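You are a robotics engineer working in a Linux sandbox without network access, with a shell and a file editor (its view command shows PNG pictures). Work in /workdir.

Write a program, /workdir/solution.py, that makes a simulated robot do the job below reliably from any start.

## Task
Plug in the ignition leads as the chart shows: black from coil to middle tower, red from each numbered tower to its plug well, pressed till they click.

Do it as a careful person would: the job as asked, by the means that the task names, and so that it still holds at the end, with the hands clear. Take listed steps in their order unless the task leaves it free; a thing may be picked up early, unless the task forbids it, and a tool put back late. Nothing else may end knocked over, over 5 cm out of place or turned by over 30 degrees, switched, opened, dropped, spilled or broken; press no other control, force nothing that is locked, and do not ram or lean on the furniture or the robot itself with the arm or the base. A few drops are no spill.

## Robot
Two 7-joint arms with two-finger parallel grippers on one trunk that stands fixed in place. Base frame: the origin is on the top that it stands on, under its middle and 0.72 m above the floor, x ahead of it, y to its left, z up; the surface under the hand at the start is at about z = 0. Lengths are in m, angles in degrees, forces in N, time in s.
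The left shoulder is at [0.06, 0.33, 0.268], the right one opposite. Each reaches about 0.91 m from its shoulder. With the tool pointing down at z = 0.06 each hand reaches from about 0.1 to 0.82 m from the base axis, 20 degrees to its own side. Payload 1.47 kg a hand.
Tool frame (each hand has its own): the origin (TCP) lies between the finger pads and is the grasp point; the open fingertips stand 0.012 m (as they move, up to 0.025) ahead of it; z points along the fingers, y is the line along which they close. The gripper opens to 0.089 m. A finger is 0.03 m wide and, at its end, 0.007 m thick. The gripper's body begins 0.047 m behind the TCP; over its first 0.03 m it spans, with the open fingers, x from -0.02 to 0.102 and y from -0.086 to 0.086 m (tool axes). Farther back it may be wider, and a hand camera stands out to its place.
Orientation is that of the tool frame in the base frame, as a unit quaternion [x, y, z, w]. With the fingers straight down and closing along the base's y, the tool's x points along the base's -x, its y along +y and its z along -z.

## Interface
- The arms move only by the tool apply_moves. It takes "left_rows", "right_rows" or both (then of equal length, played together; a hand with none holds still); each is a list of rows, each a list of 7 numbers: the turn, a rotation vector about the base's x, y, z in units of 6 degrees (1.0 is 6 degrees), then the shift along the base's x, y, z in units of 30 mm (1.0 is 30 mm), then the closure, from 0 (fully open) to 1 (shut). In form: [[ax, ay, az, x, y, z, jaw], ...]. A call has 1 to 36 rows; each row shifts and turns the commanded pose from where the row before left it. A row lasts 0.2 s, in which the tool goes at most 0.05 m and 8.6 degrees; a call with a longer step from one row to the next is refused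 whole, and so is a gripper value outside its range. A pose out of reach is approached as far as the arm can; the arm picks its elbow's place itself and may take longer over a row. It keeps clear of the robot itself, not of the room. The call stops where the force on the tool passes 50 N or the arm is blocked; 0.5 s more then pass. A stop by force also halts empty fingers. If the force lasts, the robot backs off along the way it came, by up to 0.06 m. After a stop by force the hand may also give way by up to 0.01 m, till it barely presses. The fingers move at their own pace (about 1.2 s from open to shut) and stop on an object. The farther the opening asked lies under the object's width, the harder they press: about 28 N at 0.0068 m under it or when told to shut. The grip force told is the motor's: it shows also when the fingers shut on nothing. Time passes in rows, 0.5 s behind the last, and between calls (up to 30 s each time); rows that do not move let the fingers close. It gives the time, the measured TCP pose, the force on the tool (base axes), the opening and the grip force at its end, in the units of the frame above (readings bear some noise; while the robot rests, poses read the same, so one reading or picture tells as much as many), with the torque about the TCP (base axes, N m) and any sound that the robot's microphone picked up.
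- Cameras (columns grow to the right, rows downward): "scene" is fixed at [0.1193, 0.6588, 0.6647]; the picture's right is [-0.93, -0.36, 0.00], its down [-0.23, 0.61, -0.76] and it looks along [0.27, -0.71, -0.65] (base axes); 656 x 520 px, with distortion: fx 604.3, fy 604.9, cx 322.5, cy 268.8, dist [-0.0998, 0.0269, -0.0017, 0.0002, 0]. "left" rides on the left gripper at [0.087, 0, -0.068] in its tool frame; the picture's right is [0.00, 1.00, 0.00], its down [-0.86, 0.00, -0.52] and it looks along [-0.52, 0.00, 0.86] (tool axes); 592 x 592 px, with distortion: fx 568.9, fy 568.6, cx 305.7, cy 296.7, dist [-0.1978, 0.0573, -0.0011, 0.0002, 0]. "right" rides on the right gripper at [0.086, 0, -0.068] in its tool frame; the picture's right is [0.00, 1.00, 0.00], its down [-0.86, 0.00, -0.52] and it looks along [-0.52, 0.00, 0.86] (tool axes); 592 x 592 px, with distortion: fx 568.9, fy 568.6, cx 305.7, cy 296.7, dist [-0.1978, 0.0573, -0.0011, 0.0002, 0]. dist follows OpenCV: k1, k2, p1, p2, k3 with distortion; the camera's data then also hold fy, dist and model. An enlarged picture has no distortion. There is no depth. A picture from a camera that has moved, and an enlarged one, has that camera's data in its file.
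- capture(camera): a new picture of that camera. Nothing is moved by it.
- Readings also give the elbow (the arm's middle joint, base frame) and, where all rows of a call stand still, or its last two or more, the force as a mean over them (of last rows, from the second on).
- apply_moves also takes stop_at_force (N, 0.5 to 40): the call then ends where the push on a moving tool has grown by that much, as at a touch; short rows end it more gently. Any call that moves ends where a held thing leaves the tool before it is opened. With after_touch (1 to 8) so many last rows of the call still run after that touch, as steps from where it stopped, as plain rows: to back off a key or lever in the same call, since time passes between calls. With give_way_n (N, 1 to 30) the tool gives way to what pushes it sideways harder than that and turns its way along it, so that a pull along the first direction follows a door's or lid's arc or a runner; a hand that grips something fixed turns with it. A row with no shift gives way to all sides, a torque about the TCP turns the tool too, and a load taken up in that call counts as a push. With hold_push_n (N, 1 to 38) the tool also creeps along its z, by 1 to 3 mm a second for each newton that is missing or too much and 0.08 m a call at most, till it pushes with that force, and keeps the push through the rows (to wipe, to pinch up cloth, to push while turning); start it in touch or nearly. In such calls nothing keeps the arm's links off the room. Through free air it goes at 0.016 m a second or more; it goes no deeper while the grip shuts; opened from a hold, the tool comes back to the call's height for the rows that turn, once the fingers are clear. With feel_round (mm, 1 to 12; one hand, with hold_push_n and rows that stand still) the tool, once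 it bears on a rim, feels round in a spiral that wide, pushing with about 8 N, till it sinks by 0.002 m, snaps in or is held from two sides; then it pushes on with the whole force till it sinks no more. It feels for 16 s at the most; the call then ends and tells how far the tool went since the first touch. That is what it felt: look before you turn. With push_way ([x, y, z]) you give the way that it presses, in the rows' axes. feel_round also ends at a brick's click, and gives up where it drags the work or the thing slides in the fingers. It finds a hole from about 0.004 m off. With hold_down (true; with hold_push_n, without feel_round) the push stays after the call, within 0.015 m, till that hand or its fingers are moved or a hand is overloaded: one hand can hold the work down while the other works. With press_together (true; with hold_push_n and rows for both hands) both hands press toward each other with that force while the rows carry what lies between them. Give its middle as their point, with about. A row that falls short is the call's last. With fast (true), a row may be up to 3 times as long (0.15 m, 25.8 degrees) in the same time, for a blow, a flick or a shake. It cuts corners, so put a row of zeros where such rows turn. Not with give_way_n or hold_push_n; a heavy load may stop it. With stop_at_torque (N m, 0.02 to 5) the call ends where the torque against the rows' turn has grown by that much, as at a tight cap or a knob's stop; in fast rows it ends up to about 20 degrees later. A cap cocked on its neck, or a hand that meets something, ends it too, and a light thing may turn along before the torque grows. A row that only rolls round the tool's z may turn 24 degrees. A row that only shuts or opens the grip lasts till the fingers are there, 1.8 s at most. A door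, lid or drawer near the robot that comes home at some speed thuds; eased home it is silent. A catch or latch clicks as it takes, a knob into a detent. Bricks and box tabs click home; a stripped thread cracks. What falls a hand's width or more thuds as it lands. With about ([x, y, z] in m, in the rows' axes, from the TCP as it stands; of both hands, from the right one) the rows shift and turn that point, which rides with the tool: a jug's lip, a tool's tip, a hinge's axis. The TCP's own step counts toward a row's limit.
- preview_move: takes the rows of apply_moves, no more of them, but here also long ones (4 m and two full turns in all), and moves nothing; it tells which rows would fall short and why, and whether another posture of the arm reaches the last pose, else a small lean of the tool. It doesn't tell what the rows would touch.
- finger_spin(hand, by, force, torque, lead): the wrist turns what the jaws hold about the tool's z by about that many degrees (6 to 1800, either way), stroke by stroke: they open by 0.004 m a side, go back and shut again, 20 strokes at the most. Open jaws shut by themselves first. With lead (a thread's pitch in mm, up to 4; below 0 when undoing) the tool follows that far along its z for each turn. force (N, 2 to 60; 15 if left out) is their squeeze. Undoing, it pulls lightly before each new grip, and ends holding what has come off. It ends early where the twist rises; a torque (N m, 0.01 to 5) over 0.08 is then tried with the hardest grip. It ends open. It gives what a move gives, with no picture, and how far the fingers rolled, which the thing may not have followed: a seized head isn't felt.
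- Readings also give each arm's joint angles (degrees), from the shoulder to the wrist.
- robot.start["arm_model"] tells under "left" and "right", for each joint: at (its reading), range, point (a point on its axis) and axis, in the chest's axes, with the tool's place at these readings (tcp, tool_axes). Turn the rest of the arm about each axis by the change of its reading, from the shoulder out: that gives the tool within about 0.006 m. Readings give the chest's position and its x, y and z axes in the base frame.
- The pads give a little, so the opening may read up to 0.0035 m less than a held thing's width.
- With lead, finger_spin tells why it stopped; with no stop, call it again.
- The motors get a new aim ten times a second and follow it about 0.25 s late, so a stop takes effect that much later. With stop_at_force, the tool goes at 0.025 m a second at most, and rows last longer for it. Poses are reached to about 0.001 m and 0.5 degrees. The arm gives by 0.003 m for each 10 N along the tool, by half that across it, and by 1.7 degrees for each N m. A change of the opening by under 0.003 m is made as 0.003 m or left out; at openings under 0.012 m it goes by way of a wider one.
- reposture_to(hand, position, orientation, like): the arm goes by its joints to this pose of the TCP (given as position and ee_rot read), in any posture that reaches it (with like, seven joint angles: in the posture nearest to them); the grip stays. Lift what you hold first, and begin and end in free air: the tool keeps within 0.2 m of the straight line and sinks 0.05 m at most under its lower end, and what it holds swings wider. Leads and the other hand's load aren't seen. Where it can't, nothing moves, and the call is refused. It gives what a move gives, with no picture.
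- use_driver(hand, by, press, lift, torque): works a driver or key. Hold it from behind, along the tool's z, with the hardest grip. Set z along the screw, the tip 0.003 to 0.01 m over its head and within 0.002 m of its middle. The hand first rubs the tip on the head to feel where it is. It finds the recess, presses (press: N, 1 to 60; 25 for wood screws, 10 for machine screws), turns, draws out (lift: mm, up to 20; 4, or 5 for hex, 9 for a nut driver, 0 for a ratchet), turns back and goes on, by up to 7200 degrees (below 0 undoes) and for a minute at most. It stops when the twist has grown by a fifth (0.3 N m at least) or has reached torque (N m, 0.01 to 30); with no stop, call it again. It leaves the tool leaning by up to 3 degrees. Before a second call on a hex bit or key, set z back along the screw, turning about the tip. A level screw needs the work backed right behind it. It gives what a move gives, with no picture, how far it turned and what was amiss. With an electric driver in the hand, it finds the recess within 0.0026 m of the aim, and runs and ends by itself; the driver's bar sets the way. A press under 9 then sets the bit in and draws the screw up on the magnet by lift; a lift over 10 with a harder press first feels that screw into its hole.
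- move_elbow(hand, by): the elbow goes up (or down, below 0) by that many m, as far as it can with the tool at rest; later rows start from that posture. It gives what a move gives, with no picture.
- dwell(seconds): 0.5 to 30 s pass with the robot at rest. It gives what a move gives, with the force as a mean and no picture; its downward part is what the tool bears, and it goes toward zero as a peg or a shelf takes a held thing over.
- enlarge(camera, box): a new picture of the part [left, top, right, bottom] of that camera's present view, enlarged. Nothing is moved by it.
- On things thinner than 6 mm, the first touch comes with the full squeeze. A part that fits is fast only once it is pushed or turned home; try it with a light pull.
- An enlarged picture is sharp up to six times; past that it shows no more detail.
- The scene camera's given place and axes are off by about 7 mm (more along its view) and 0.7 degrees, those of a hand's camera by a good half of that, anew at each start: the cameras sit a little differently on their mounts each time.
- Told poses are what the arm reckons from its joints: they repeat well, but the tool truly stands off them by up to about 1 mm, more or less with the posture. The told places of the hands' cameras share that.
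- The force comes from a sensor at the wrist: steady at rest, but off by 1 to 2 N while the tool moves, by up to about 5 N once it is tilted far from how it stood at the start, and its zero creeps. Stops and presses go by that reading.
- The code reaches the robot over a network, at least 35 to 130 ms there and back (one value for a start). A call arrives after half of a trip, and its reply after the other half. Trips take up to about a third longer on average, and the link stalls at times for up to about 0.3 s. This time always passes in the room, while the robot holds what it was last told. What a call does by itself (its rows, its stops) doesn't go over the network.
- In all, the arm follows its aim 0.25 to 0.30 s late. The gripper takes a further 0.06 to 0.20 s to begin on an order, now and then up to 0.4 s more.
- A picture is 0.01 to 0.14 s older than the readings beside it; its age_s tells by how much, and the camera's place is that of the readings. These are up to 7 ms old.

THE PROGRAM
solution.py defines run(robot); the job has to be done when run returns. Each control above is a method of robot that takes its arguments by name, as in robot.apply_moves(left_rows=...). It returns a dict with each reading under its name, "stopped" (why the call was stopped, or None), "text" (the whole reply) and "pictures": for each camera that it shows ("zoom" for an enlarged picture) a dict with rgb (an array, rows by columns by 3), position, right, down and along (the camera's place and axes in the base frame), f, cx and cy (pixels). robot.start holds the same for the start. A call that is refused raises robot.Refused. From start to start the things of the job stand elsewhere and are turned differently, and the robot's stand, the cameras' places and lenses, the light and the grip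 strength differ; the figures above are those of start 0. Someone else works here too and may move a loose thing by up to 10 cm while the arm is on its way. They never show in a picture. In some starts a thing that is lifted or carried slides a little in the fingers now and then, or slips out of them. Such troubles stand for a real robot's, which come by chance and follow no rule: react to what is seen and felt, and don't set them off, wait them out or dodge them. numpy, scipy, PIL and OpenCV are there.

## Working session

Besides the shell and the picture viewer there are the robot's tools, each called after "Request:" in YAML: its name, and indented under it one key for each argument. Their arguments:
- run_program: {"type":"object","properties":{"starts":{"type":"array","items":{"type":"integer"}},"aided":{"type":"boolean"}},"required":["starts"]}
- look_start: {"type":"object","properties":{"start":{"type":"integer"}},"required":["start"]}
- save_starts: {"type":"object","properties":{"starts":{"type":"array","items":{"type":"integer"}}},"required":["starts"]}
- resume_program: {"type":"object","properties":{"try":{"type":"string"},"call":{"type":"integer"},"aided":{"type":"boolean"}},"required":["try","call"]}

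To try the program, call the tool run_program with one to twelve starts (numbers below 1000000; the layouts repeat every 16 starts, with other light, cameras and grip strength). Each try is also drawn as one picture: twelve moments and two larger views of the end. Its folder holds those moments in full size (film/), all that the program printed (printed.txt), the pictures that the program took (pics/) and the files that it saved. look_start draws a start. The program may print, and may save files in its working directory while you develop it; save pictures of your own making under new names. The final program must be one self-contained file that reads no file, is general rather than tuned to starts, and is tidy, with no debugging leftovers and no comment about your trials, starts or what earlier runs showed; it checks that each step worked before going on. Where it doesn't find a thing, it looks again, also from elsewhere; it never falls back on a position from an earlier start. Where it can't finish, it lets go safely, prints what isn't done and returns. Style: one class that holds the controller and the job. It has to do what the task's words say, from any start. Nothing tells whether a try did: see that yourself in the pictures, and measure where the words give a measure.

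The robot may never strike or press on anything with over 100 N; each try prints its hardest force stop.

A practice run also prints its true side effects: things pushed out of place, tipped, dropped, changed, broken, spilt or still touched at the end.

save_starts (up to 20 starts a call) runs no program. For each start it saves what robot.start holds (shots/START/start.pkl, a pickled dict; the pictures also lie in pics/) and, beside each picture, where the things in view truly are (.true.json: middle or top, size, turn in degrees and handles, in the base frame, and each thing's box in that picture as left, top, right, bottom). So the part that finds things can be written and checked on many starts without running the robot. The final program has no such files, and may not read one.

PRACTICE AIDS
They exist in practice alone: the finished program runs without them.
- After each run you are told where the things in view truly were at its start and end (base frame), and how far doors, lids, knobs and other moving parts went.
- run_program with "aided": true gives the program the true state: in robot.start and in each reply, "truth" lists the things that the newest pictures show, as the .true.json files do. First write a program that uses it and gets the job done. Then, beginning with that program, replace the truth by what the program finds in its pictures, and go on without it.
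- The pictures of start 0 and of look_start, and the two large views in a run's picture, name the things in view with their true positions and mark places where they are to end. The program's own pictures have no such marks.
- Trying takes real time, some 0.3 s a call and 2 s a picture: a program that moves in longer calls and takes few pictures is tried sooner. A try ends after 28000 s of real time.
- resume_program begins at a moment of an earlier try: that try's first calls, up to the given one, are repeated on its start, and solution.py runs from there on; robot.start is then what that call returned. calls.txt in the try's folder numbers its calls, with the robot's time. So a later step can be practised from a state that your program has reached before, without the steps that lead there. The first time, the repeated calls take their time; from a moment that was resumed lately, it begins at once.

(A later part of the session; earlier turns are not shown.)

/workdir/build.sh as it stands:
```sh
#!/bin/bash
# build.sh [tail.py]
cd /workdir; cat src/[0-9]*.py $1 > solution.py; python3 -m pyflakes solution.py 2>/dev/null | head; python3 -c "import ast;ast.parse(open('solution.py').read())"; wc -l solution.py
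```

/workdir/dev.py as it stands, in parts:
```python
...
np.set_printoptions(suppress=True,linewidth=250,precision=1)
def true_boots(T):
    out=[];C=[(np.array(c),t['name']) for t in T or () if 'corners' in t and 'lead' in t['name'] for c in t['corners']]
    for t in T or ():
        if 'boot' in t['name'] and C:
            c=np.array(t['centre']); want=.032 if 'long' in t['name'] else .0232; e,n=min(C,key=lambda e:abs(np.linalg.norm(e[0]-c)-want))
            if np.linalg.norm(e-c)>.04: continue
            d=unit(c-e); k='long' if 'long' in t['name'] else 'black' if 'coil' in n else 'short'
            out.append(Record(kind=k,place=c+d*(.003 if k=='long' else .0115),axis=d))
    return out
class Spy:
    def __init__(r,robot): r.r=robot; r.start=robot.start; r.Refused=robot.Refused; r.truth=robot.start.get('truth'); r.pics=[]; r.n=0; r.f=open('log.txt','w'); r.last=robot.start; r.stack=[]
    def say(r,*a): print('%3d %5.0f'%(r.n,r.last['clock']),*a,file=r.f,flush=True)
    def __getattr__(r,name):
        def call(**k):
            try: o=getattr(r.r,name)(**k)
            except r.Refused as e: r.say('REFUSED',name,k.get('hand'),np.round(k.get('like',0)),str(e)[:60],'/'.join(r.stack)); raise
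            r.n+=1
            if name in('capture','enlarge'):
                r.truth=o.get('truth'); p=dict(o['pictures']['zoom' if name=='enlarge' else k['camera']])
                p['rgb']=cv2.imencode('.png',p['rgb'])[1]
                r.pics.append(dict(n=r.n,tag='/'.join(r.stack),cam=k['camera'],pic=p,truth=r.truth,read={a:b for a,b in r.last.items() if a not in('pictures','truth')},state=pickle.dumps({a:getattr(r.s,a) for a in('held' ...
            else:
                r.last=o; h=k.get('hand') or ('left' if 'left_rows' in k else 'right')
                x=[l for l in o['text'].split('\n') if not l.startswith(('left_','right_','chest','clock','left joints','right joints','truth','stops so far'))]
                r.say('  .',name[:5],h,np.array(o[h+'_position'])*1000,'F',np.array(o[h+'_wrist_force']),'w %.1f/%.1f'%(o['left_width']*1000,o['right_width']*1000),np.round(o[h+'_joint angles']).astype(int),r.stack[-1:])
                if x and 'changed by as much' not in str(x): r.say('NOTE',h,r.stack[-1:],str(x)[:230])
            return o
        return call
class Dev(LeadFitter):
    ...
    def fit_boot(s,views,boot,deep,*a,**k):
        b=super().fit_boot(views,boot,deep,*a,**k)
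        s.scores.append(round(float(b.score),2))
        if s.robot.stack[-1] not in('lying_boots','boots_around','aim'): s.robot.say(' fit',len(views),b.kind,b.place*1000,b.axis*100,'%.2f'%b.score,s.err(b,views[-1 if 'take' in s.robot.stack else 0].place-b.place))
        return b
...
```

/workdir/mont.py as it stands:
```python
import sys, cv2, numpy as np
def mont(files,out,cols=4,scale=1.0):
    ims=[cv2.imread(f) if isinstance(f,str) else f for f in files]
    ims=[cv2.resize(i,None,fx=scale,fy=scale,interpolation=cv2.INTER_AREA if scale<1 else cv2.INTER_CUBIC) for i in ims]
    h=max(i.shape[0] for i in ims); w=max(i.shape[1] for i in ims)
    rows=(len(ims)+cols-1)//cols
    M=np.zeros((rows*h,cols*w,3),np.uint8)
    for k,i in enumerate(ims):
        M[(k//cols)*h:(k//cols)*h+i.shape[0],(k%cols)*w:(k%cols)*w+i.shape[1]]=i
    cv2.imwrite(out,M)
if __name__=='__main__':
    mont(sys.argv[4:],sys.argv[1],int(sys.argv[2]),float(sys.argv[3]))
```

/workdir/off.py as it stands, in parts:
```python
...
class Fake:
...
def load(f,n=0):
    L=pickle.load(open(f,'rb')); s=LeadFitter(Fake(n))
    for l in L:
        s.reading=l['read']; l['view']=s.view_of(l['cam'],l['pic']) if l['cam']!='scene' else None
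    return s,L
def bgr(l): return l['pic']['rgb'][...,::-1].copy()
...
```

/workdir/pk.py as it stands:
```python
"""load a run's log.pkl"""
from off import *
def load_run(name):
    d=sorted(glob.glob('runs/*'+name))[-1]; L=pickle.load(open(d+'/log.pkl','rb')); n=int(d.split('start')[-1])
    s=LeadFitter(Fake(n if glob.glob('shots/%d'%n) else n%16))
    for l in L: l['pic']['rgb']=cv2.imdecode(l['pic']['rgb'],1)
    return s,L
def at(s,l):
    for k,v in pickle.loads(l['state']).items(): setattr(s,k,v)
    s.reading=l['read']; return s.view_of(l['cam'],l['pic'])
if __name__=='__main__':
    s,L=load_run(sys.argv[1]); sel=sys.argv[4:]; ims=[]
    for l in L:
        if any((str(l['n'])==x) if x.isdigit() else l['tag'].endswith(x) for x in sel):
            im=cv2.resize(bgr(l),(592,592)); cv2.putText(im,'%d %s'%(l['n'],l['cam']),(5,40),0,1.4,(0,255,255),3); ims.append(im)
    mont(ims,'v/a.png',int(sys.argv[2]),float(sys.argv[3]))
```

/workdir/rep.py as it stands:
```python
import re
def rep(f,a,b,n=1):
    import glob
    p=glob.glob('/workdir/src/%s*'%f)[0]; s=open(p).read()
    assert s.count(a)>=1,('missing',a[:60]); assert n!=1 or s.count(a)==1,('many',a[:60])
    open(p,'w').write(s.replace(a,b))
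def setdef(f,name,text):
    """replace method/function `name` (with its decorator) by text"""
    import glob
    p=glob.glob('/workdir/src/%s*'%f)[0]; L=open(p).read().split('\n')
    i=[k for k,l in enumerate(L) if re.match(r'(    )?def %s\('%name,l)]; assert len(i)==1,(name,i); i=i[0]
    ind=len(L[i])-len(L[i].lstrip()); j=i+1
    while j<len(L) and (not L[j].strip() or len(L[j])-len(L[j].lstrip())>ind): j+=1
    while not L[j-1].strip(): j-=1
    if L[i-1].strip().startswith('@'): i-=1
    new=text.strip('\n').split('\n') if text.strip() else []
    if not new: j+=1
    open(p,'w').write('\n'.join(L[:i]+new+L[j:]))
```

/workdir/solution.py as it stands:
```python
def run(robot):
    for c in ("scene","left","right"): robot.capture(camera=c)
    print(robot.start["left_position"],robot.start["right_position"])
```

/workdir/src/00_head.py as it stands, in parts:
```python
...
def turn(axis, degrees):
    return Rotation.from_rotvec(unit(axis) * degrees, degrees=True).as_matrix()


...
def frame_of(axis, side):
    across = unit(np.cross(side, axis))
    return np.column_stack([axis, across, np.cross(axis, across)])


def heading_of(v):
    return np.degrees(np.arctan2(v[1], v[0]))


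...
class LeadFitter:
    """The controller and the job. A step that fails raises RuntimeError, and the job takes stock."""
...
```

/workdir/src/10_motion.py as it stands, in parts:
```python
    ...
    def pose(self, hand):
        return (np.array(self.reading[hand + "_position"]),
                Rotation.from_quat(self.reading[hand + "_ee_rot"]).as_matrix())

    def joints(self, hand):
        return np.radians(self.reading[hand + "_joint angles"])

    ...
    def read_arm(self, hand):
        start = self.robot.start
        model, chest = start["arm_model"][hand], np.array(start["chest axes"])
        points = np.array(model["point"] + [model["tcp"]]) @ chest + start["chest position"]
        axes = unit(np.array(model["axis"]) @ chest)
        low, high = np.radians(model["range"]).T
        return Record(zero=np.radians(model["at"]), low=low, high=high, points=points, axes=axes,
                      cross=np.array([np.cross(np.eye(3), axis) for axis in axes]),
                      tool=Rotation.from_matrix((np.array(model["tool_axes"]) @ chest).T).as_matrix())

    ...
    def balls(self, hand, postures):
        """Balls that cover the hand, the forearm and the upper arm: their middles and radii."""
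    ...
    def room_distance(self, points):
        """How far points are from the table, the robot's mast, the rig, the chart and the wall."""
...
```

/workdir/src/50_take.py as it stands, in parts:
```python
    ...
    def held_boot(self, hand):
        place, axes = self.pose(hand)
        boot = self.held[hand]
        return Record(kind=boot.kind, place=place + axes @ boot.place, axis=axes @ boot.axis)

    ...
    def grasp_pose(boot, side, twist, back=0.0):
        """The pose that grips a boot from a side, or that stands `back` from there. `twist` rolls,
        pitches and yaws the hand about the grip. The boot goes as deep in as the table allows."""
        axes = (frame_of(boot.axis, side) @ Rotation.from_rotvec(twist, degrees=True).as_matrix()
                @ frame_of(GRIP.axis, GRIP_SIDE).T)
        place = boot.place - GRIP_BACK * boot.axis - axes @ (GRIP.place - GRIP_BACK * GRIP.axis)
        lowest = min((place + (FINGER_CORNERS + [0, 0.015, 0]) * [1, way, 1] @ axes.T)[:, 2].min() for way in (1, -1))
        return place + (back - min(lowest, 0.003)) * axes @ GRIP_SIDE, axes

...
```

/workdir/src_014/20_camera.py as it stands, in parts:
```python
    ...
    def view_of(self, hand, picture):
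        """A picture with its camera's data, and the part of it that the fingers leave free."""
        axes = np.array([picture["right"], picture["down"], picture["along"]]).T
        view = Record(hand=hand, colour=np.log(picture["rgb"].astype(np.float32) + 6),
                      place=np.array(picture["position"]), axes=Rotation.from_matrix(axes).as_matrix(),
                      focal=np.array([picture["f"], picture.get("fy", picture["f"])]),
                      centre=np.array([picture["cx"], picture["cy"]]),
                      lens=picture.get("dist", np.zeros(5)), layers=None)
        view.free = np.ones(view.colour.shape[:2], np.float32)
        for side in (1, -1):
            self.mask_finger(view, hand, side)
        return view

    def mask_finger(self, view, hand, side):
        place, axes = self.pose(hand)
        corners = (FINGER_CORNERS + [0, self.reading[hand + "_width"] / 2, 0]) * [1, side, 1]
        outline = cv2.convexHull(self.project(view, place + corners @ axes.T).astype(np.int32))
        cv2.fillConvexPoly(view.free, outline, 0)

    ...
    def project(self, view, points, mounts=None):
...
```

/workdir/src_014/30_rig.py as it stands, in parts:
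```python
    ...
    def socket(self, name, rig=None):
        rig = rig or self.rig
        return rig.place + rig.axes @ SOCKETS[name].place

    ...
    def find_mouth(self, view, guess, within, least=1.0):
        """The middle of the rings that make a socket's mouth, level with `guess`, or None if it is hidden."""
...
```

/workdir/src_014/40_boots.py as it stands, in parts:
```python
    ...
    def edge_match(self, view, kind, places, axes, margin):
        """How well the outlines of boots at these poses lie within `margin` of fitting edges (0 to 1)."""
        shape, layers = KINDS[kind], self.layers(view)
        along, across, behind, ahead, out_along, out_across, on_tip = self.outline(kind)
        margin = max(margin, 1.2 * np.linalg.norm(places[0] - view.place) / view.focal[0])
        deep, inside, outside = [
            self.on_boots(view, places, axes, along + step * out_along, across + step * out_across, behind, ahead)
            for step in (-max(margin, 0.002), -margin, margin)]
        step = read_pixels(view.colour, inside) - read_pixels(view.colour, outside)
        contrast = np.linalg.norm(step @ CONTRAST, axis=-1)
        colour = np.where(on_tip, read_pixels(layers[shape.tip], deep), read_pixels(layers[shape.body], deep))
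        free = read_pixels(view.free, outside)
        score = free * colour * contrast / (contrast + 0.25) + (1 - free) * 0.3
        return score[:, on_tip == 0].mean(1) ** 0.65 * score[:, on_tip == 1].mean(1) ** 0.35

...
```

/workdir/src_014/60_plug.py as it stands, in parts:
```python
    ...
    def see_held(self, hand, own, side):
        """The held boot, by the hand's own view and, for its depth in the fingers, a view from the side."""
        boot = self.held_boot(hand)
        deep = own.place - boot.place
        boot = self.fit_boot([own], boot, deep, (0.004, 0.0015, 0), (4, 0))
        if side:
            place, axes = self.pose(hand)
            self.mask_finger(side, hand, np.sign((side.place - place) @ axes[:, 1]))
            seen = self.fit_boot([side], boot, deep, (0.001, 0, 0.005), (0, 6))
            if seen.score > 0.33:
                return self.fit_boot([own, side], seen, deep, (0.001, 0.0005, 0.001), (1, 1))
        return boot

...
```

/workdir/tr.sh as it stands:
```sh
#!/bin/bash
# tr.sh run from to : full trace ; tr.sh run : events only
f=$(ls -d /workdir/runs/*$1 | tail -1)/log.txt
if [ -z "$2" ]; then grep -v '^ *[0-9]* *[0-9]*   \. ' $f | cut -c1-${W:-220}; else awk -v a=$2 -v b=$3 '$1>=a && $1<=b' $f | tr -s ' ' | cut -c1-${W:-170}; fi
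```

View /workdir/v/a.png

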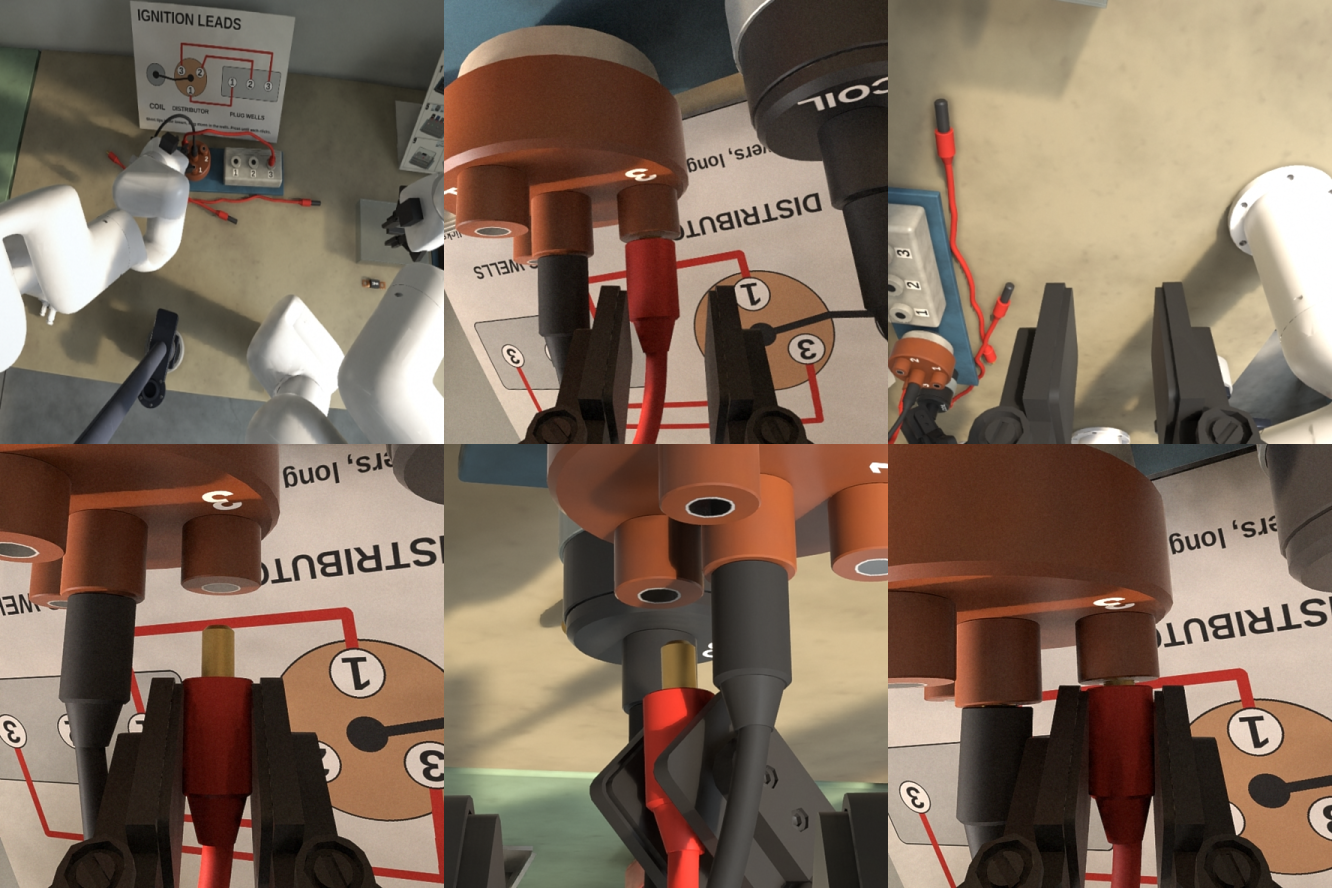

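```bash
cd /workdir && python3 pk.py 015_start25 3 0.75 3 10 12 14 19 21
```

```text
(no output)
```

View /workdir/v/a.png

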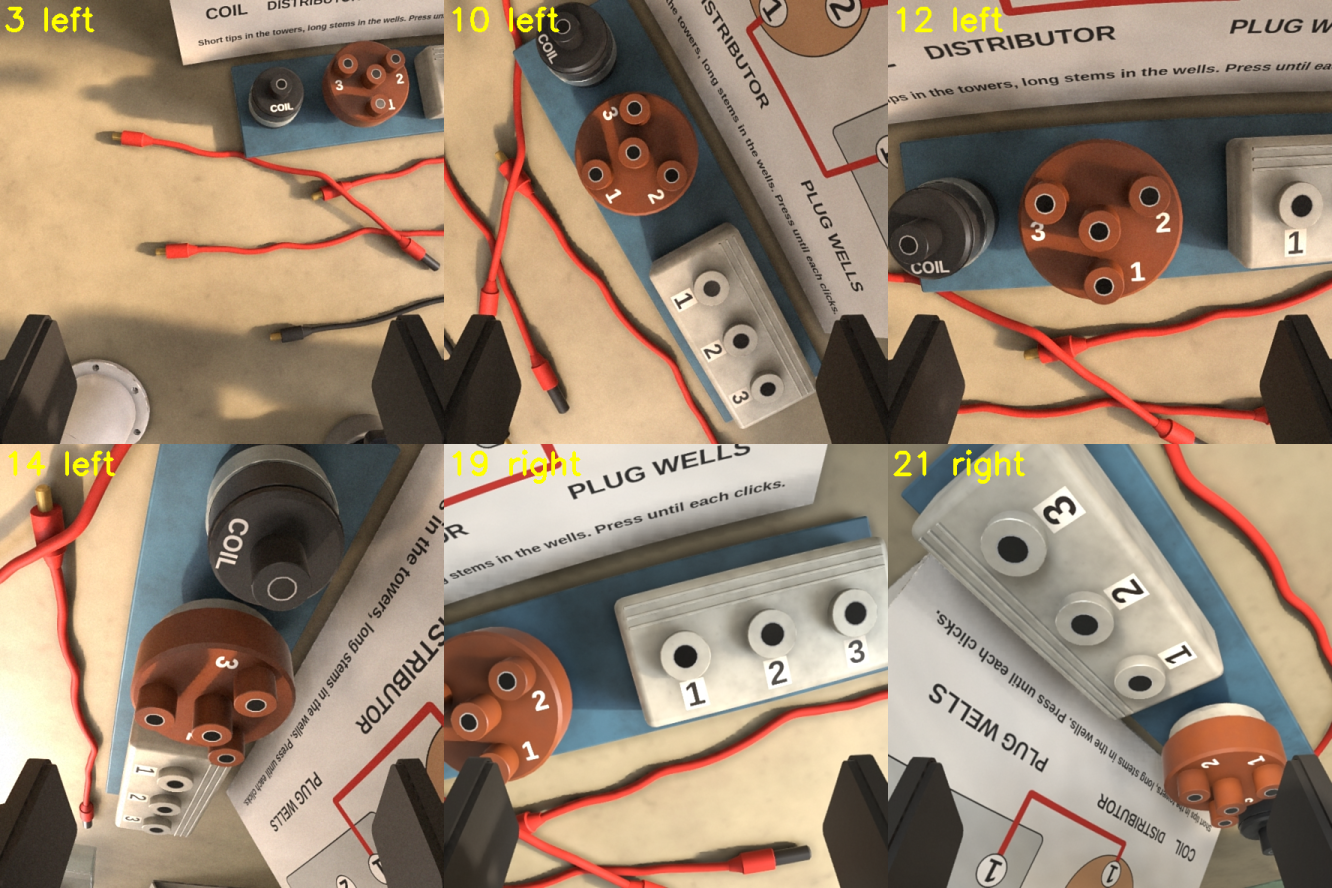

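```bash
cd /workdir && python3 - <<'E'
from pk import *
s,L=load_run('015_start25'); D={l['n']:bgr(l) for l in L}
def crop(im,x,y,r): return cv2.resize(im[max(0,y-r):y+r,max(0,x-r):max(0,x-r)+2*r],(592,592),interpolation=cv2.INTER_CUBIC)
ims=[crop(D[3],330,160,90),crop(D[12],60,360,60),crop(D[10],110,70,70)]
for n in (9,25,41):
    im=cv2.imread('shots/%d/pics/000_scene.png'%n); import json
    J=json.load(open('shots/%d/pics/000_scene.true.json'%n)); J=J if isinstance(J,list) else [v for v in J.values() if isinstance(v,list)][0]
    r=[t for t in J if 'rig' in t['name']]
    b=r[0]['box'] if r else [200,150,400,350]
    ims.append(crop(im,(b[0]+b[2])//2,(b[1]+b[3])//2,110))
    print([(t['name'],t['centre']) for t in J if 'lead' not in t['name']])
mont(ims,'v/a.png',3,0.7)
E
```

```text
[('ignition rig', [0.45, -0.04, 0.049]), ('ignition chart', [0.607, 0.031, 0.133]), ('fuse box lid', [0.399, -0.559, 0.03])]
[('ignition chart', [0.607, 0.031, 0.133]), ('ignition rig', [0.45, -0.04, 0.049]), ('fuse box lid', [0.399, -0.559, 0.03]), ('main fuse', [0.278, -0.532, 0.006])]
[('ignition chart', [0.607, 0.031, 0.133]), ('ignition rig', [0.45, -0.04, 0.049])]
```

View /workdir/v/a.png

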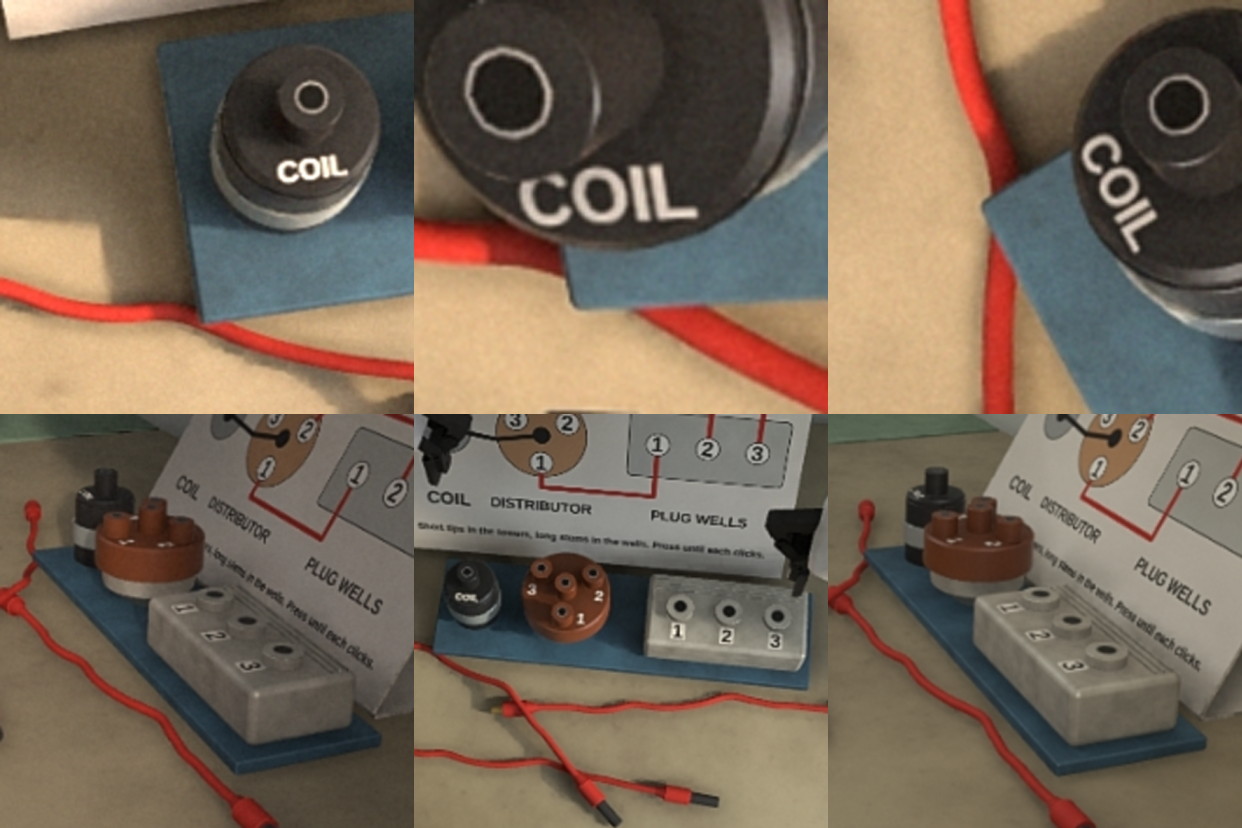

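```bash
cd /workdir && ./build.sh dev.py && cat > t_ref.py <<'E'
from off import *
import re
A=[];Rf=[]
for d in sorted(sum((glob.glob('runs/'+a) for a in sys.argv[1:]),[])):
    n=int(d.split('start')[-1]); 
    if not glob.glob('shots/%d'%n): continue
    s=LeadFitter(Fake(n)); J={h:s.joints(h) for h in HANDS}
    def parts(h,q):
        m,r=s.balls(h,q); m=m[0]; o,ro=s.balls(OTHER[h],J[OTHER[h]])
        off=m[:-2]-s.arms[h].points[0]; off[:,2]=np.maximum(off[:,2],0); own=np.linalg.norm(off,axis=1)-.064-r[:-2]
        oth=(np.linalg.norm(m[:,None]-o[0],axis=-1)-ro-r[:,None])
        off=m[:-2]-s.arms[OTHER[h]].points[0]; off[:,2]=np.maximum(off[:,2],0); ob=np.linalg.norm(off,axis=1)-.064-r[:-2]
        cam=np.linalg.norm(m[-6:-2]-m[11],axis=-1).min()
        room=s.room_distance(m)-r; room[:4]=1
        return [own.min()*1000,own.argmin(),oth.min()*1000,ob.min()*1000,ob.argmin(),cam*1000,room.min()*1000,room.argmin()]
    for l in open(d+'/log.txt'):
        p=l.split()
        if len(p)>4 and p[2]=='.' and p[3] in('repos','apply'):
            h=p[4]; J[h]=np.radians([int(x) for x in re.findall(r'\[(.*?)\]',l)[2].split()])
            if p[3]=='repos': A.append(parts(h,J[h])+list(np.degrees(J[h])))
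        elif 'REFUSED repos' in l:
            h=p[4]; q=np.radians([float(x) for x in re.findall(r'\[(.*?)\]',l)[0].split()])
            print(n,p[0],h[0],np.degrees(q).round().astype(int),np.round(parts(h,q)).astype(int),'from',np.round(parts(h,J[h])).astype(int)[[0,2,3,5,6]])
A=np.array(A)
for c,nm in((0,'own'),(2,'other'),(3,'obase'),(5,'cam'),(6,'room')): print(nm,np.sort(A[:,c])[:12].round())
E
python3 t_ref.py '014*' '015*' | tr -s ' '
```

```text
1313 solution.py
1 205 r [ -8 -54 63 168 82 27 145] [ 62 16 112 368 16 172 76 19] from [130 138 414 175 112]
1 206 r [-22 -35 81 156 138 0 95] [ 92 15 107 309 16 200 35 19] from [ 52 116 377 170 118]
1 349 l [ 9 -47 54 171 116 21 89] [ 47 16 450 368 16 204 114 17] from [ 41 509 402 210 139]
1 350 l [ 1 -41 65 165 133 14 80] [ 61 15 416 333 16 209 85 17] from [ 51 442 363 214 119]
3 231 l [ 62 5 13 146 97 -40 124] [164 18 321 230 16 183 66 16] from [ 91 450 370 207 130]
3 232 l [ 15 5 50 116 142 -44 104] [225 19 293 259 16 194 138 19] from [171 293 217 214 3]
3 233 l [ 65 38 4 97 131 -70 135] [249 19 203 125 16 177 89 20] from [228 303 274 208 93]
3 314 r [ 7 -60 81 168 46 18 -145] [ 62 16 123 293 15 172 49 16] from [108 48 235 235 29]
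5 245 l [ 38 20 33 120 113 -46 111] [219 19 44 179 16 190 135 19] from [156 110 301 193 134]
5 266 l [ 82 55 -17 63 147 -81 116] [273 19 51 59 16 187 28 20] from [268 121 95 179 89]
6 235 l [ 57 -1 22 152 103 -39 130] [137 15 214 250 16 179 41 16] from [ 36 361 383 208 135]
6 317 l [ 47 -33 -11 171 -93 12 -85] [ 47 16 467 360 5 206 126 11] from [ 41 506 396 184 135]
15 225 l [ 40 15 37 138 98 -52 139] [188 19 112 193 16 175 72 16] from [109 162 313 210 94]
15 246 l [-92 -44 159 82 147 -76 124] [263 19 87 64 16 183 17 20] from [256 144 117 187 26]
15 332 l [ -9 -45 70 165 121 22 98] [ 78 16 374 342 16 198 66 19] from [ 62 502 426 217 138]
18 228 l [ 76 8 7 139 107 -43 113] [186 18 271 185 16 189 28 16] from [ 83 449 337 211 137]
18 229 l [ -6 -7 73 139 134 -15 143] [172 15 311 243 16 173 92 18] from [189 250 171 208 -2]
18 324 l [ 8 -21 38 154 -138 1 -24] [103 15 392 329 5 233 111 11] from [123 432 346 207 145]
18 326 r [ 6 -61 36 174 74 47 107] [ 31 16 76 400 4 193 158 19] from [180 384 674 222 246]
18 327 r [-20 -86 52 173 89 81 103] [ 36 16 74 381 19 195 49 19] from [130 181 463 209 174]
20 242 l [ 53 10 17 124 -54 45 -79] [213 19 144 137 15 210 105 19] from [156 297 218 191 136]
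20 264 l [-90 -29 170 97 -47 75 -54] [249 19 32 2 15 223 10 19] from [253 96 42 219 4]
25 251 l [-21 93 169 153 -37 145 137] [ 51 10 472 457 4 126 161 15] from [187 436 433 191 128]
25 252 l [-89 -20 71 141 -16 142 0] [ 26 0 460 553 19 235 151 20] from [ 99 423 390 224 234]
25 365 l [ 39 45 52 88 -68 85 -68] [258 19 13 45 15 216 135 11] from [220 33 119 199 135]
25 367 l [ 70 47 8 66 -38 88 -78] [272 19 18 64 15 210 62 20] from [264 38 89 192 128]
25 368 l [ 65 71 42 33 -74 114 -51] [269 19 29 45 16 224 62 20] from [272 19 53 214 108]
25 369 l [ 60 79 76 33 -106 124 -51] [269 19 32 46 16 224 73 20] from [274 25 56 219 118]
25 370 l [ 64 49 21 68 -54 90 -45] [271 19 7 35 15 226 77 20] from [274 34 67 219 123]
25 371 l [ 68 68 26 34 -59 110 -53] [270 19 32 50 16 223 59 20] from [274 34 67 219 123]
25 373 l [ 82 43 -12 76 -28 72 -40] [267 19 9 59 15 228 33 20] from [269 37 79 228 97]
25 376 l [ 59 87 104 36 -137 133 -56] [271 19 25 40 16 222 78 20] from [273 49 81 224 129]
27 216 r [ -5 -53 64 168 104 26 117] [ 62 16 125 360 16 187 82 19] from [ 98 147 393 183 89]
28 306 r [ 22 24 55 139 81 -54 139] [186 18 79 200 16 175 77 16] from [112 114 310 169 107]
30 29 l [ 69 55 18 86 162 -89 3] [235 11 140 3 16 167 22 5] from [240 161 157 234 81]
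30 29 l [ 65 56 24 86 158 -90 6] [237 11 138 2 16 164 26 5] from [240 161 157 234 81]
30 29 l [ 78 53 3 85 170 -87 -6] [238 11 142 11 16 173 27 5] from [240 161 157 234 81]
30 29 l [ 67 55 22 86 159 -89 5] [237 11 130 -2 16 167 22 5] from [240 161 157 234 81]
30 29 l [ 67 55 22 86 159 -89 5] [237 11 130 -2 16 167 22 5] from [240 161 157 234 81]
30 29 l [ 78 53 3 85 170 -87 -6] [238 11 142 11 16 173 27 5] from [240 161 157 234 81]
30 29 l [ 78 53 3 85 170 -87 -6] [238 11 142 11 16 173 27 5] from [240 161 157 234 81]
30 29 l [ 67 55 22 86 159 -89 5] [237 11 130 -2 16 167 22 5] from [240 161 157 234 81]
30 199 r [ 2 -68 50 172 71 39 148] [ 41 16 197 396 16 171 121 17] from [116 199 398 171 172]
30 223 l [ 33 -8 -6 148 -108 -13 -98] [156 17 403 354 5 198 145 11] from [161 447 391 175 138]
30 307 r [ -4 -58 54 166 86 43 116] [ 72 16 76 363 4 187 95 19] from [143 194 488 208 163]
7 28 r [ 6 -55 78 173 24 69 116] [ 17 4 387 335 15 187 84 16] from [ 96 308 312 206 43]
7 284 r [ -1 -45 62 168 123 22 83] [ 62 16 145 357 16 207 94 19] from [ 67 158 400 203 127]
8 127 r [-10 -41 26 176 90 45 66] [ 21 16 207 491 4 217 100 11] from [ 83 177 447 195 193]
8 309 r [ 8 -59 55 167 83 38 125] [ 67 16 49 320 4 182 94 16] from [143 166 449 203 196]
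own [10. 24. 26. 29. 31. 31. 33. 33. 34. 36. 39. 39.]
other [ 9. 13. 14. 19. 26. 26. 29. 30. 30. 31. 33. 37.]
obase [25. 46. 49. 55. 56. 70. 70. 79. 81. 81. 84. 89.]
cam [126. 130. 134. 137. 139. 139. 140. 142. 146. 154. 154. 155.]
room [-1. 7. 10. 10. 11. 12. 13. 14. 16. 17. 18. 19.]
```

```bash
cd /workdir && W=150 ./tr.sh 015_start18 224 240 | cut -d' ' -f2,4-; W=150 ./tr.sh 015_start30 219 232 | cut -d' ' -f2,4-
```

```text
403 well 2 tip 0.0 [array([-0.5, -0.6, -0.5])]
403 press_home True
405 apply right [ 386.4 -151.1 90.5] F [ 0.6 -0.8 -0.1] w 16.8/22.4 [-39 -35 92 153 157 4 76] ['let_go']
406 apply right [ 340.7 -159.3 110.2] F [ 0.9 -0.7 0. ] w 16.8/22.4 [-17 -34 78 159 158 -3 79] ['let_go']
406 plug left
410 repos right [ 340.3 -262.1 131. ] F [ 0.5 -0.5 -0.4] w 16.8/22.4 [-64 5 97 137 152 -46 -6] ['park']
412 repos right [ 300. -450.3 300.1] F [ 0.5 -0.2 -0.2] w 16.8/22.4 [-111 42 115 115 153 -87 -96] ['park']
412 reposture_to left [ 76. 8. 7. 139. 107. -43. 113.] it found no way there; nothing moved plug/bring_to_socket/carry
415 apply left [316.7 2.1 158. ] F [ 0.1 0.5 -1.2] w 16.8/22.4 [-34 -24 108 133 142 -26 82] ['carry']
415 reposture_to left [ -6. -7. 73. 139. 134. -15. 143.] it found no way there; nothing moved plug/bring_to_socket/carry
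419 apply left [328.1 -8.1 155.3] F [ 0.1 0.4 -0.6] w 16.8/22.4 [-20 -10 79 134 165 -14 107] ['carry']
422 repos left [342.4 -21.1 150.8] F [ 0.1 0.8 -0.9] w 16.8/22.4 [ 15 24 58 114 130 -50 131] ['carry']
423 repos left [357.6 -32.7 146.4] F [-0.1 0.6 -0.9] w 16.8/22.4 [ 41 32 35 100 129 -63 120] ['carry']
425 repos left [372. -45.9 141.9] F [ 0.6 0.7 -0.9] w 16.8/22.4 [ 66 51 8 74 132 -81 131] ['carry']
427 apply left [402.7 -20. 141.9] F [-0.4 -0.1 -0.9] w 16.8/22.4 [ 63 48 7 79 131 -77 130] ['bring_to_socket']
429 repos right [ 414.9 -329.5 260.5] F [ 0.5 -0.2 0.1] w 16.8/22.4 [-75 52 99 104 154 -77 -83] ['watch']
430 repos right [ 464.6 -151.7 186.4] F [ 0.5 0.2 -0.1] w 16.8/22.4 [-41 60 81 92 157 -66 -73] ['watch']
430 aim left tower 2
430 [0.66, 0.59, 0.59] err(ax,lat,deep) [ 0.3 0.1 -1.9] ang [-1.9 13.7]
432 apply left [397.8 -25.1 136.5] F [ 0.5 0.4 -0.7] w 16.8/22.4 [ 69 56 2 75 125 -84 136] ['aim']
432 (2, array([-0.2, 0.5])) grip [ 1.2 0.3 -0.9] piv 16.8 rig [402.7 -43.9 0. ] -90.3 ([0.403, -0.044, 0.046], -90.0)
434 apply left [397.6 -25.2 121.9] F [-0.3 1.1 2.5] w 16.8/22.4 [ 70 58 2 75 125 -83 137] ['enter']
434 enter True
434 press_home left tower 2
399 apply right [ 397.5 -127.2 89.6] F [ 0.3 -1.3 0.2] w 16.8/22.4 [ 7 26 55 157 69 -61 161] ['let_go']
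401 apply right [ 351.6 -129.1 106.3] F [ 0.5 -1.3 0. ] w 16.8/22.4 [ 8 18 64 162 80 -59 162] ['let_go']
401 plug left
404 repos right [ 301.8 -129.4 320.4] F [ 0.1 -1.3 0.4] w 16.8/22.4 [ 26 -28 43 136 142 -53 66] ['park']
407 repos right [ 520.2 -146.4 465. ] F [ 0.9 -1.7 0.3] w 16.8/22.4 [ 5 -32 16 136 71 17 56] ['park']
409 repos right [ 298.8 -450.6 299.8] F [-0.1 -0.2 -0.2] w 16.8/22.4 [-17 -36 -11 135 0 87 44] ['park']
409 reposture_to left [ 33. -8. -6. 148. -108. -13. -98.] it found no way there; nothing moved plug/bring_to_socket/carry
412 apply left [359.3 36. 157.1] F [-0.4 0.3 -0.4] w 16.8/22.4 [ 33 -9 -6 150 -103 -13 -104] ['carry']
414 repos left [383.1 8. 148.6] F [-0.2 0.1 -0.5] w 16.8/22.4 [ 42 -6 8 147 -79 27 -74] ['carry']
415 repos left [407. -19.5 140.5] F [ 0.2 0.2 -0.5] w 16.8/22.4 [ 49 15 14 121 -57 64 -51] ['carry']
418 apply left [442.4 1.3 140.9] F [-0.8 -0.4 -0.2] w 16.8/22.4 [ 46 14 12 122 -60 60 -53] ['bring_to_socket']
420 repos right [ 478.7 -140.3 186.5] F [ 0.8 -0.6 -0.3] w 16.8/22.4 [ 3 1 6 128 45 60 63] ['watch']
420 aim left tower 2
420 [0.66, 0.53, 0.53] err(ax,lat,deep) [-2.5 -0.1 -2.8] ang [ 0.6 17. ]
422 apply left [436.7 -1.6 135.8] F [ 0.1 0.9 -1. ] w 16.8/22.4 [ 52 20 12 121 -69 71 -42] ['aim']
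422 (2, array([0.4, 1. ])) grip [ 0. -0.3 2.3] piv 17.4 rig [435.2 -23.3 0. ] -99.7 ([0.435, -0.023, 0.046], -100.0)
424 apply left [436.1 -2.6 123.9] F [-0.5 -0.3 -0.4] w 17.2/22.4 [ 52 21 12 121 -70 71 -41] ['enter']
```

```bash
cd /workdir && W=190 ./tr.sh 015_start32 330 344 | cut -d' ' -f2,4- | grep -v "press\|tip"; python3 pk.py 015_start18 4 0.55 237 238 >/dev/null; cp v/a.png v/b.png; python3 pk.py 015_start30 4 0.55 229 230; python3 - <<'E'
import cv2,numpy as np
a=cv2.imread('/workdir/v/a.png'); b=cv2.imread('/workdir/v/b.png'); w=a.shape[1]//2
cv2.imwrite('/workdir/v/a.png',np.hstack([b[:,:w],a[:,:w]]))
E
```

```text
569 repos right [300.7 1.9 320. ] F [-0.4 -0.3 -0.6] w 16.7/22.8 [ 27 -25 44 132 -36 66 -89] ['park']
572 repos right [ 299.1 -450.1 299.7] F [ 0.1 -0.3 -0.2] w 16.7/22.8 [-16 -36 -12 136 0 87 45] ['park']
574 repos left [332.6 175.7 157.1] F [ 0. 0.2 -0.3] w 16.7/22.8 [-10 -52 38 170 63 48 98] ['carry']
574 reposture_to left [ 0. -60. 76. 176. 99. 18. 152.] it found no way there; nothing moved plug/bring_to_socket/carry
577 apply left [334.2 168.4 154.9] F [-0.2 0.2 0.1] w 16.7/22.8 [ 30 -46 6 181 27 12 147] ['carry']
577 left ['carry'] ["left hand out of reach, approached as far as the arm can: row 4 (row 4: the arm would meet the robot's body; short by 0.003 m and 6.0 degrees)"]
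577 reposture_to left [ 27. -40. 16. 176. 95. 13. 103.] it found no way there; nothing moved plug/bring_to_socket/carry
578 apply left [334.1 168.5 154.8] F [-0.2 0.5 0. ] w 16.7/22.8 [ 30 -46 6 181 27 12 147] ['carry']
578 left ['carry'] ["left hand out of reach, approached as far as the arm can: row 1 (row 1: the arm would meet the robot's body; short by 0.004 m and 6.0 degrees)"]
580 repos left [336.7 157.5 150.6] F [-0.5 0.5 -0.5] w 16.7/22.8 [ 10 -40 22 170 56 32 127] ['carry']
580 reposture_to left [ 7. -43. 55. 172. 106. 11. 115.] it found no way there; nothing moved plug/bring_to_socket/carry
581 apply left [337.8 152.8 147.1] F [-0.1 0.6 -0.4] w 16.7/22.8 [ 20 -40 26 175 68 14 130] ['carry']
581 left ['carry'] ["left hand out of reach, approached as far as the arm can: row 3 (row 3: the arm would meet the robot's body; short by 0.003 m and 5.0 degrees)"]
584 repos left [339.1 147.2 144.9] F [ 0.1 0.2 -0.5] w 16.7/22.8 [ 26 -35 21 171 114 10 93] ['carry']
585 repos left [340.6 141.6 143.7] F [-0.3 0.5 -0.3] w 16.7/22.8 [ 13 -32 39 164 149 3 61] ['carry']
586 repos left [341.7 135.8 140.9] F [-0.5 0.2 -0.3] w 16.7/22.8 [-12 -34 73 155 156 -9 79] ['carry']
589 apply left [381.2 130. 141.6] F [-0.7 0.4 -0.6] w 16.7/22.8 [-25 -31 78 150 153 -6 77] ['bring_to_socket']
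590 repos right [ 386.9 -135.2 283.2] F [ 0.2 -0.4 -0.5] w 16.7/22.8 [ -8 -41 26 146 42 57 85] ['watch']
592 repos right [304.1 9.5 186.3] F [ 0.3 0.1 -0.2] w 16.7/22.8 [ 0 -43 64 156 84 26 126] ['watch']
592 aim left tower 1
592 [0.66, 0.5, 0.5] err(ax,lat,deep) [0.2 1.5 2.2] ang [0.1 3. ]
```

View /workdir/v/a.png

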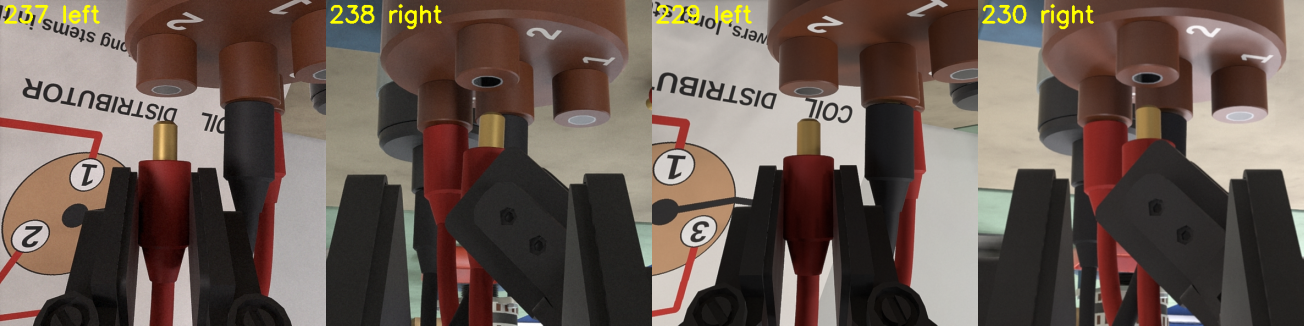

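```bash
cd /workdir && cat > p2.py <<'E'
from rep import *
rep('40','''        return score[:, on_tip == 0].mean(1) ** 0.65 * score[:, on_tip == 1].mean(1) ** 0.35''',
'''        return score[:, on_tip == 0].mean(1) ** (1 - view.tip_weight) * score[:, on_tip == 1].mean(1) ** view.tip_weight''')
rep('20','layers=None)','layers=None, tip_weight=0.35)')
E
python3 p2.py; cat > t_aim2.py <<'E'
from pk import *
src=open('dev.py').read(); exec(src[src.index('def true_boots'):src.index('class Spy')])
np.set_printoptions(precision=1)
def see(s,hand,own,side,tw,sw):
    boot=s.held_boot(hand); deep=own.place-boot.place
    boot=s.fit_boot([own],boot,deep,(0.004,0.0015,0),(4,0)); sc=0
    if side and tw:
        place,axes=s.pose(hand); s.mask_finger(side,hand,np.sign((side.place-place)@axes[:,1])); side.tip_weight=tw
        seen=s.fit_boot([side],boot,deep,(0.001,0,0.005),(0,sw)); sc=seen.score
        if seen.score>0.33: boot=s.fit_boot([own,side],seen,deep,(0.001,0.0005,0.001),(1,1))
    return boot,sc
V=[(0,0),(.35,6),(.35,2),(.8,2),(.8,4)]; E={v:[] for v in V}; N=[]
for name in sys.argv[1:]:
    s,L=load_run(name); A=[l for l in L if l['tag'].endswith('aim')]; i=0
    while i<len(A):
        l=A[i]; own=at(s,l); h=l['cam']; side=None; i+=1
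        if i<len(A) and A[i]['n']==l['n']+1: side=at(s,A[i]); i+=1
        b0=s.held_boot(h); nm=min(SOCKETS,key=lambda n:np.linalg.norm((s.socket(n)-b0.place)[:2]))
        B=true_boots(l['truth'])
        if not B: continue
        t=min(B,key=lambda t:np.linalg.norm(t.place-b0.place)); F=frame_of(b0.axis,own.place-b0.place); Lt=KINDS[b0.kind].tip_length
        if np.linalg.norm(t.place-b0.place)>.012: continue
        N.append((name,nm))
        for v in V:
            b,sc=see(s,h,own,side,*v); E[v].append(np.r_[(b.place+Lt*b.axis-t.place-Lt*t.axis)@F*1000,np.degrees((b.axis-t.axis)@F)[1:],sc*10])
for v in V:
    e=np.array(E[v]); print(v,len(e),'mean',e.mean(0),'sd',e.std(0),'min',e.min(0),'max',e.max(0),N[np.abs(e[:,2]).argmax()],N[np.abs(e[:,4]).argmax()])
E
export OMP_NUM_THREADS=1; (python3 t_aim2.py 015_start{7,8,10,15,18,20} > o1.txt &  python3 t_aim2.py 015_start{27,28,29,30,32} 014_start1 > o2.txt; wait; cat o1.txt o2.txt)
```

```text
(0, 0) 46 mean [-0.1 -0.1 -1.6 -0.  -1.3  0. ] sd [0.5 0.8 1.4 1.1 2.6 0. ] min [-1.2 -1.9 -5.2 -2.1 -6.8  0. ] max [1.  1.6 2.1 2.7 3.8 0. ] ('015_start15', 'well 3') ('015_start15', 'well 3')
(0.35, 6) 46 mean [-0.3 -0.1  0.1 -0.1  0.6  5.9] sd [0.5 0.8 1.  1.1 2.9 0.8] min [-1.5 -1.6 -1.9 -2.2 -2.4  4.4] max [ 0.5  1.6  2.1  2.7 14.3  7.4] ('015_start18', 'tower 2') ('015_start18', 'tower 2')
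(0.35, 2) 46 mean [-0.4 -0.1 -0.  -0.1  0.   5.9] sd [0.5 0.8 0.9 1.  1.4 0.8] min [-1.5 -1.8 -1.9 -2.2 -2.4  4.3] max [0.6 1.6 1.9 2.7 3.  7.4] ('015_start8', 'middle tower') ('015_start15', 'coil')
(0.8, 2) 46 mean [-0.3 -0.1 -0.1 -0.  -0.1  7. ] sd [0.4 0.8 0.9 1.1 1.5 0.5] min [-1.5 -1.6 -1.9 -2.2 -2.6  5.5] max [0.6 1.6 2.  2.7 3.2 7.8] ('015_start20', 'tower 1') ('015_start10', 'tower 1')
(0.8, 4) 46 mean [-0.3 -0.1 -0.1 -0.  -0.2  7. ] sd [0.4 0.8 0.9 1.  1.5 0.5] min [-1.4 -1.6 -1.9 -2.1 -2.7  5.5] max [0.6 1.6 2.  2.7 2.8 7.8] ('015_start20', 'tower 1') ('015_start15', 'coil')
(0, 0) 47 mean [-0.2 -0.3 -1.6 -0.4 -1.   0. ] sd [0.5 0.9 1.3 1.2 2.5 0. ] min [-1.4 -2.3 -6.1 -3.2 -7.4  0. ] max [1.  2.  1.7 2.  4.4 0. ] ('015_start28', 'well 3') ('015_start27', 'coil')
(0.35, 6) 47 mean [-0.6 -0.3 -0.1 -0.4  0.3  5.9] sd [0.4 0.8 1.2 1.1 2.3 0.8] min [-1.6 -2.3 -3.1 -3.4 -3.5  4.3] max [ 0.6  1.6  3.   1.8 12.4  7.4] ('015_start29', 'well 1') ('014_start1', 'tower 2')
(0.35, 2) 47 mean [-0.6 -0.3 -0.2 -0.4 -0.   5.9] sd [0.4 0.8 1.1 1.1 1.4 0.8] min [-1.5 -2.3 -3.1 -3.3 -3.3  4.4] max [0.7 1.6 2.9 1.8 2.6 7.4] ('015_start29', 'well 1') ('015_start28', 'tower 2')
(0.8, 2) 47 mean [-0.5 -0.3 -0.2 -0.4  0.1  7. ] sd [0.5 0.8 1.1 1.1 1.4 0.4] min [-1.5 -2.3 -3.1 -3.4 -2.9  6.4] max [0.9 1.7 3.  1.8 2.5 7.8] ('015_start29', 'well 1') ('015_start29', 'well 1')
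(0.8, 4) 47 mean [-0.5 -0.3 -0.2 -0.4 -0.   7. ] sd [0.5 0.8 1.1 1.1 1.4 0.4] min [-1.5 -2.2 -3.1 -3.3 -2.8  6.4] max [1.3 1.7 2.9 1.8 2.4 7.8] ('015_start29', 'well 1') ('015_start29', 'well 1')
```

```bash
cd /workdir && cat > p3.py <<'E'
from rep import *
rep('60','''            seen = self.fit_boot([side], boot, deep, (0.001, 0, 0.005), (0, 6))
            if seen.score > 0.33:''','''            side.tip_weight = 0.8
            seen = self.fit_boot([side], boot, deep, (0.001, 0, 0.005), (0, 3))
            if seen.score > 0.45:''')
rep('50','min(lowest, 0.003)','min(lowest, 0.0015)')
rep('10','''        low, high = np.radians(model["range"]).T
''','''        low, high = np.radians(np.clip(model["range"], -175, 175)).T
''')
setdef('30','fit_rig','''
    def fit_rig(self, views, rig, calibrate, level):
        """The rig's pose by its sockets, or None. With `calibrate`, the cameras' mounts are fitted too.
        With `level`, the rig is taken to stand flat on the table."""
        def unpack(values):
            mounts = dict(zip(HANDS, values[6:].reshape(2, 6))) if calibrate else self.mount
            tilt = Rotation.from_rotvec([*values[4:6], 0]).as_matrix()
            return Record(place=values[1:4], axes=tilt @ turn(UP, np.degrees(values[0]))), mounts

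        def misses(values):
            pose, mounts = unpack(values)
            return np.array([(self.project(view, self.socket(name, pose), mounts) - pixel)
                             * np.linalg.norm(self.socket(name, rig) - view.place) / view.focal
                             for view, name, pixel in mouths])

        def residuals(values):
            firmness = np.repeat([20, 20, 0.15, 0.1, 0.15, 0.1] if level else [0.1, 0.02, 0.15, 0.1, 0.15, 0.1], 3)
            return 1000 * np.r_[misses(values).ravel(), values[3:] * firmness]

        values = np.r_[np.radians(heading_of(rig.axes[:, 0])), rig.place[:2], 0, 0, 0, *self.mount.values()]
        for within in (0.014, 0.007, 0.004):
            mouths = [(view, name, self.find_mouth(view, self.socket(name, rig), within, 0.25))
                      for view in views for name in SOCKETS if name not in self.plugged]
            mouths = [(view, name, self.project(view, point)) for view, name, point in mouths if point is not None]
            if len(mouths) < 2:
                return None
            for loss in ("soft_l1", "cauchy"):
                values = least_squares(residuals, values, loss=loss, x_scale=0.001).x
            rig, self.mount = unpack(values)
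        agreeing = np.linalg.norm(misses(values), axis=1) < 0.002
        self.last_misses = misses(values) * 1000, mouths
        return rig if agreeing.sum() >= max(2, 0.7 * len(mouths)) else None
''')
E
python3 p3.py; cat > t_tilt.py <<'E'
from pk import *
np.set_printoptions(precision=1)
for name in sys.argv[1:]:
    s,L=load_run(name); F=[l for l in L if l['tag'].startswith('find_rig') and l['n']<25]; V=[at(s,l) for l in F]; r0=s.rig; o=[]
    for level in (False,True):
        r=s.fit_rig(V,r0,True,level)
        o+=[(r.place+np.array([[-.2,-.055,0],[-.2,.055,0],[.2,-.055,0],[.2,.055,0]])@r.axes.T)[:,2]*1000,'%.2f'%np.sqrt((s.last_misses[0]**2).mean()),len(s.last_misses[1])]
    print(name,*o)
E
export OMP_NUM_THREADS=1; python3 t_tilt.py 015_start{25,7,8,10,15,18,20,27,28,29,30,32} 014_start{1,3,5,6}; python3 --version
```

```text
Python 3.13.15Traceback (most recent call last):
  File "/workdir/t_tilt.py", line 6, in <module>
    r=s.fit_rig(V,r0,True,level)
  File "all", line 629, in fit_rig
    return func(*args, **kwargs)
    vector_fun = VectorFunction(
        fun_wrapped,
    ...<6 lines>...
        workers=workers
    )
    self._update_fun()
    ~~~~~~~~~~~~~~~~^^
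    self.f = self.fun_wrapped(xp_copy(self.x))
             ~~~~~~~~~~~~~~~~^^^^^^^^^^^^^^^^^
    return np.atleast_1d(self.fun(x))
                         ~~~~~~~~^^^
    return self.f(x, *self.args, **self.kwargs)
           ~~~~~~^^^^^^^^^^^^^^^^^^^^^^^^^^^^^^
  File "all", line 619, in residuals
ValueError: operands could not be broadcast together with shapes (15,) (18,) 
```

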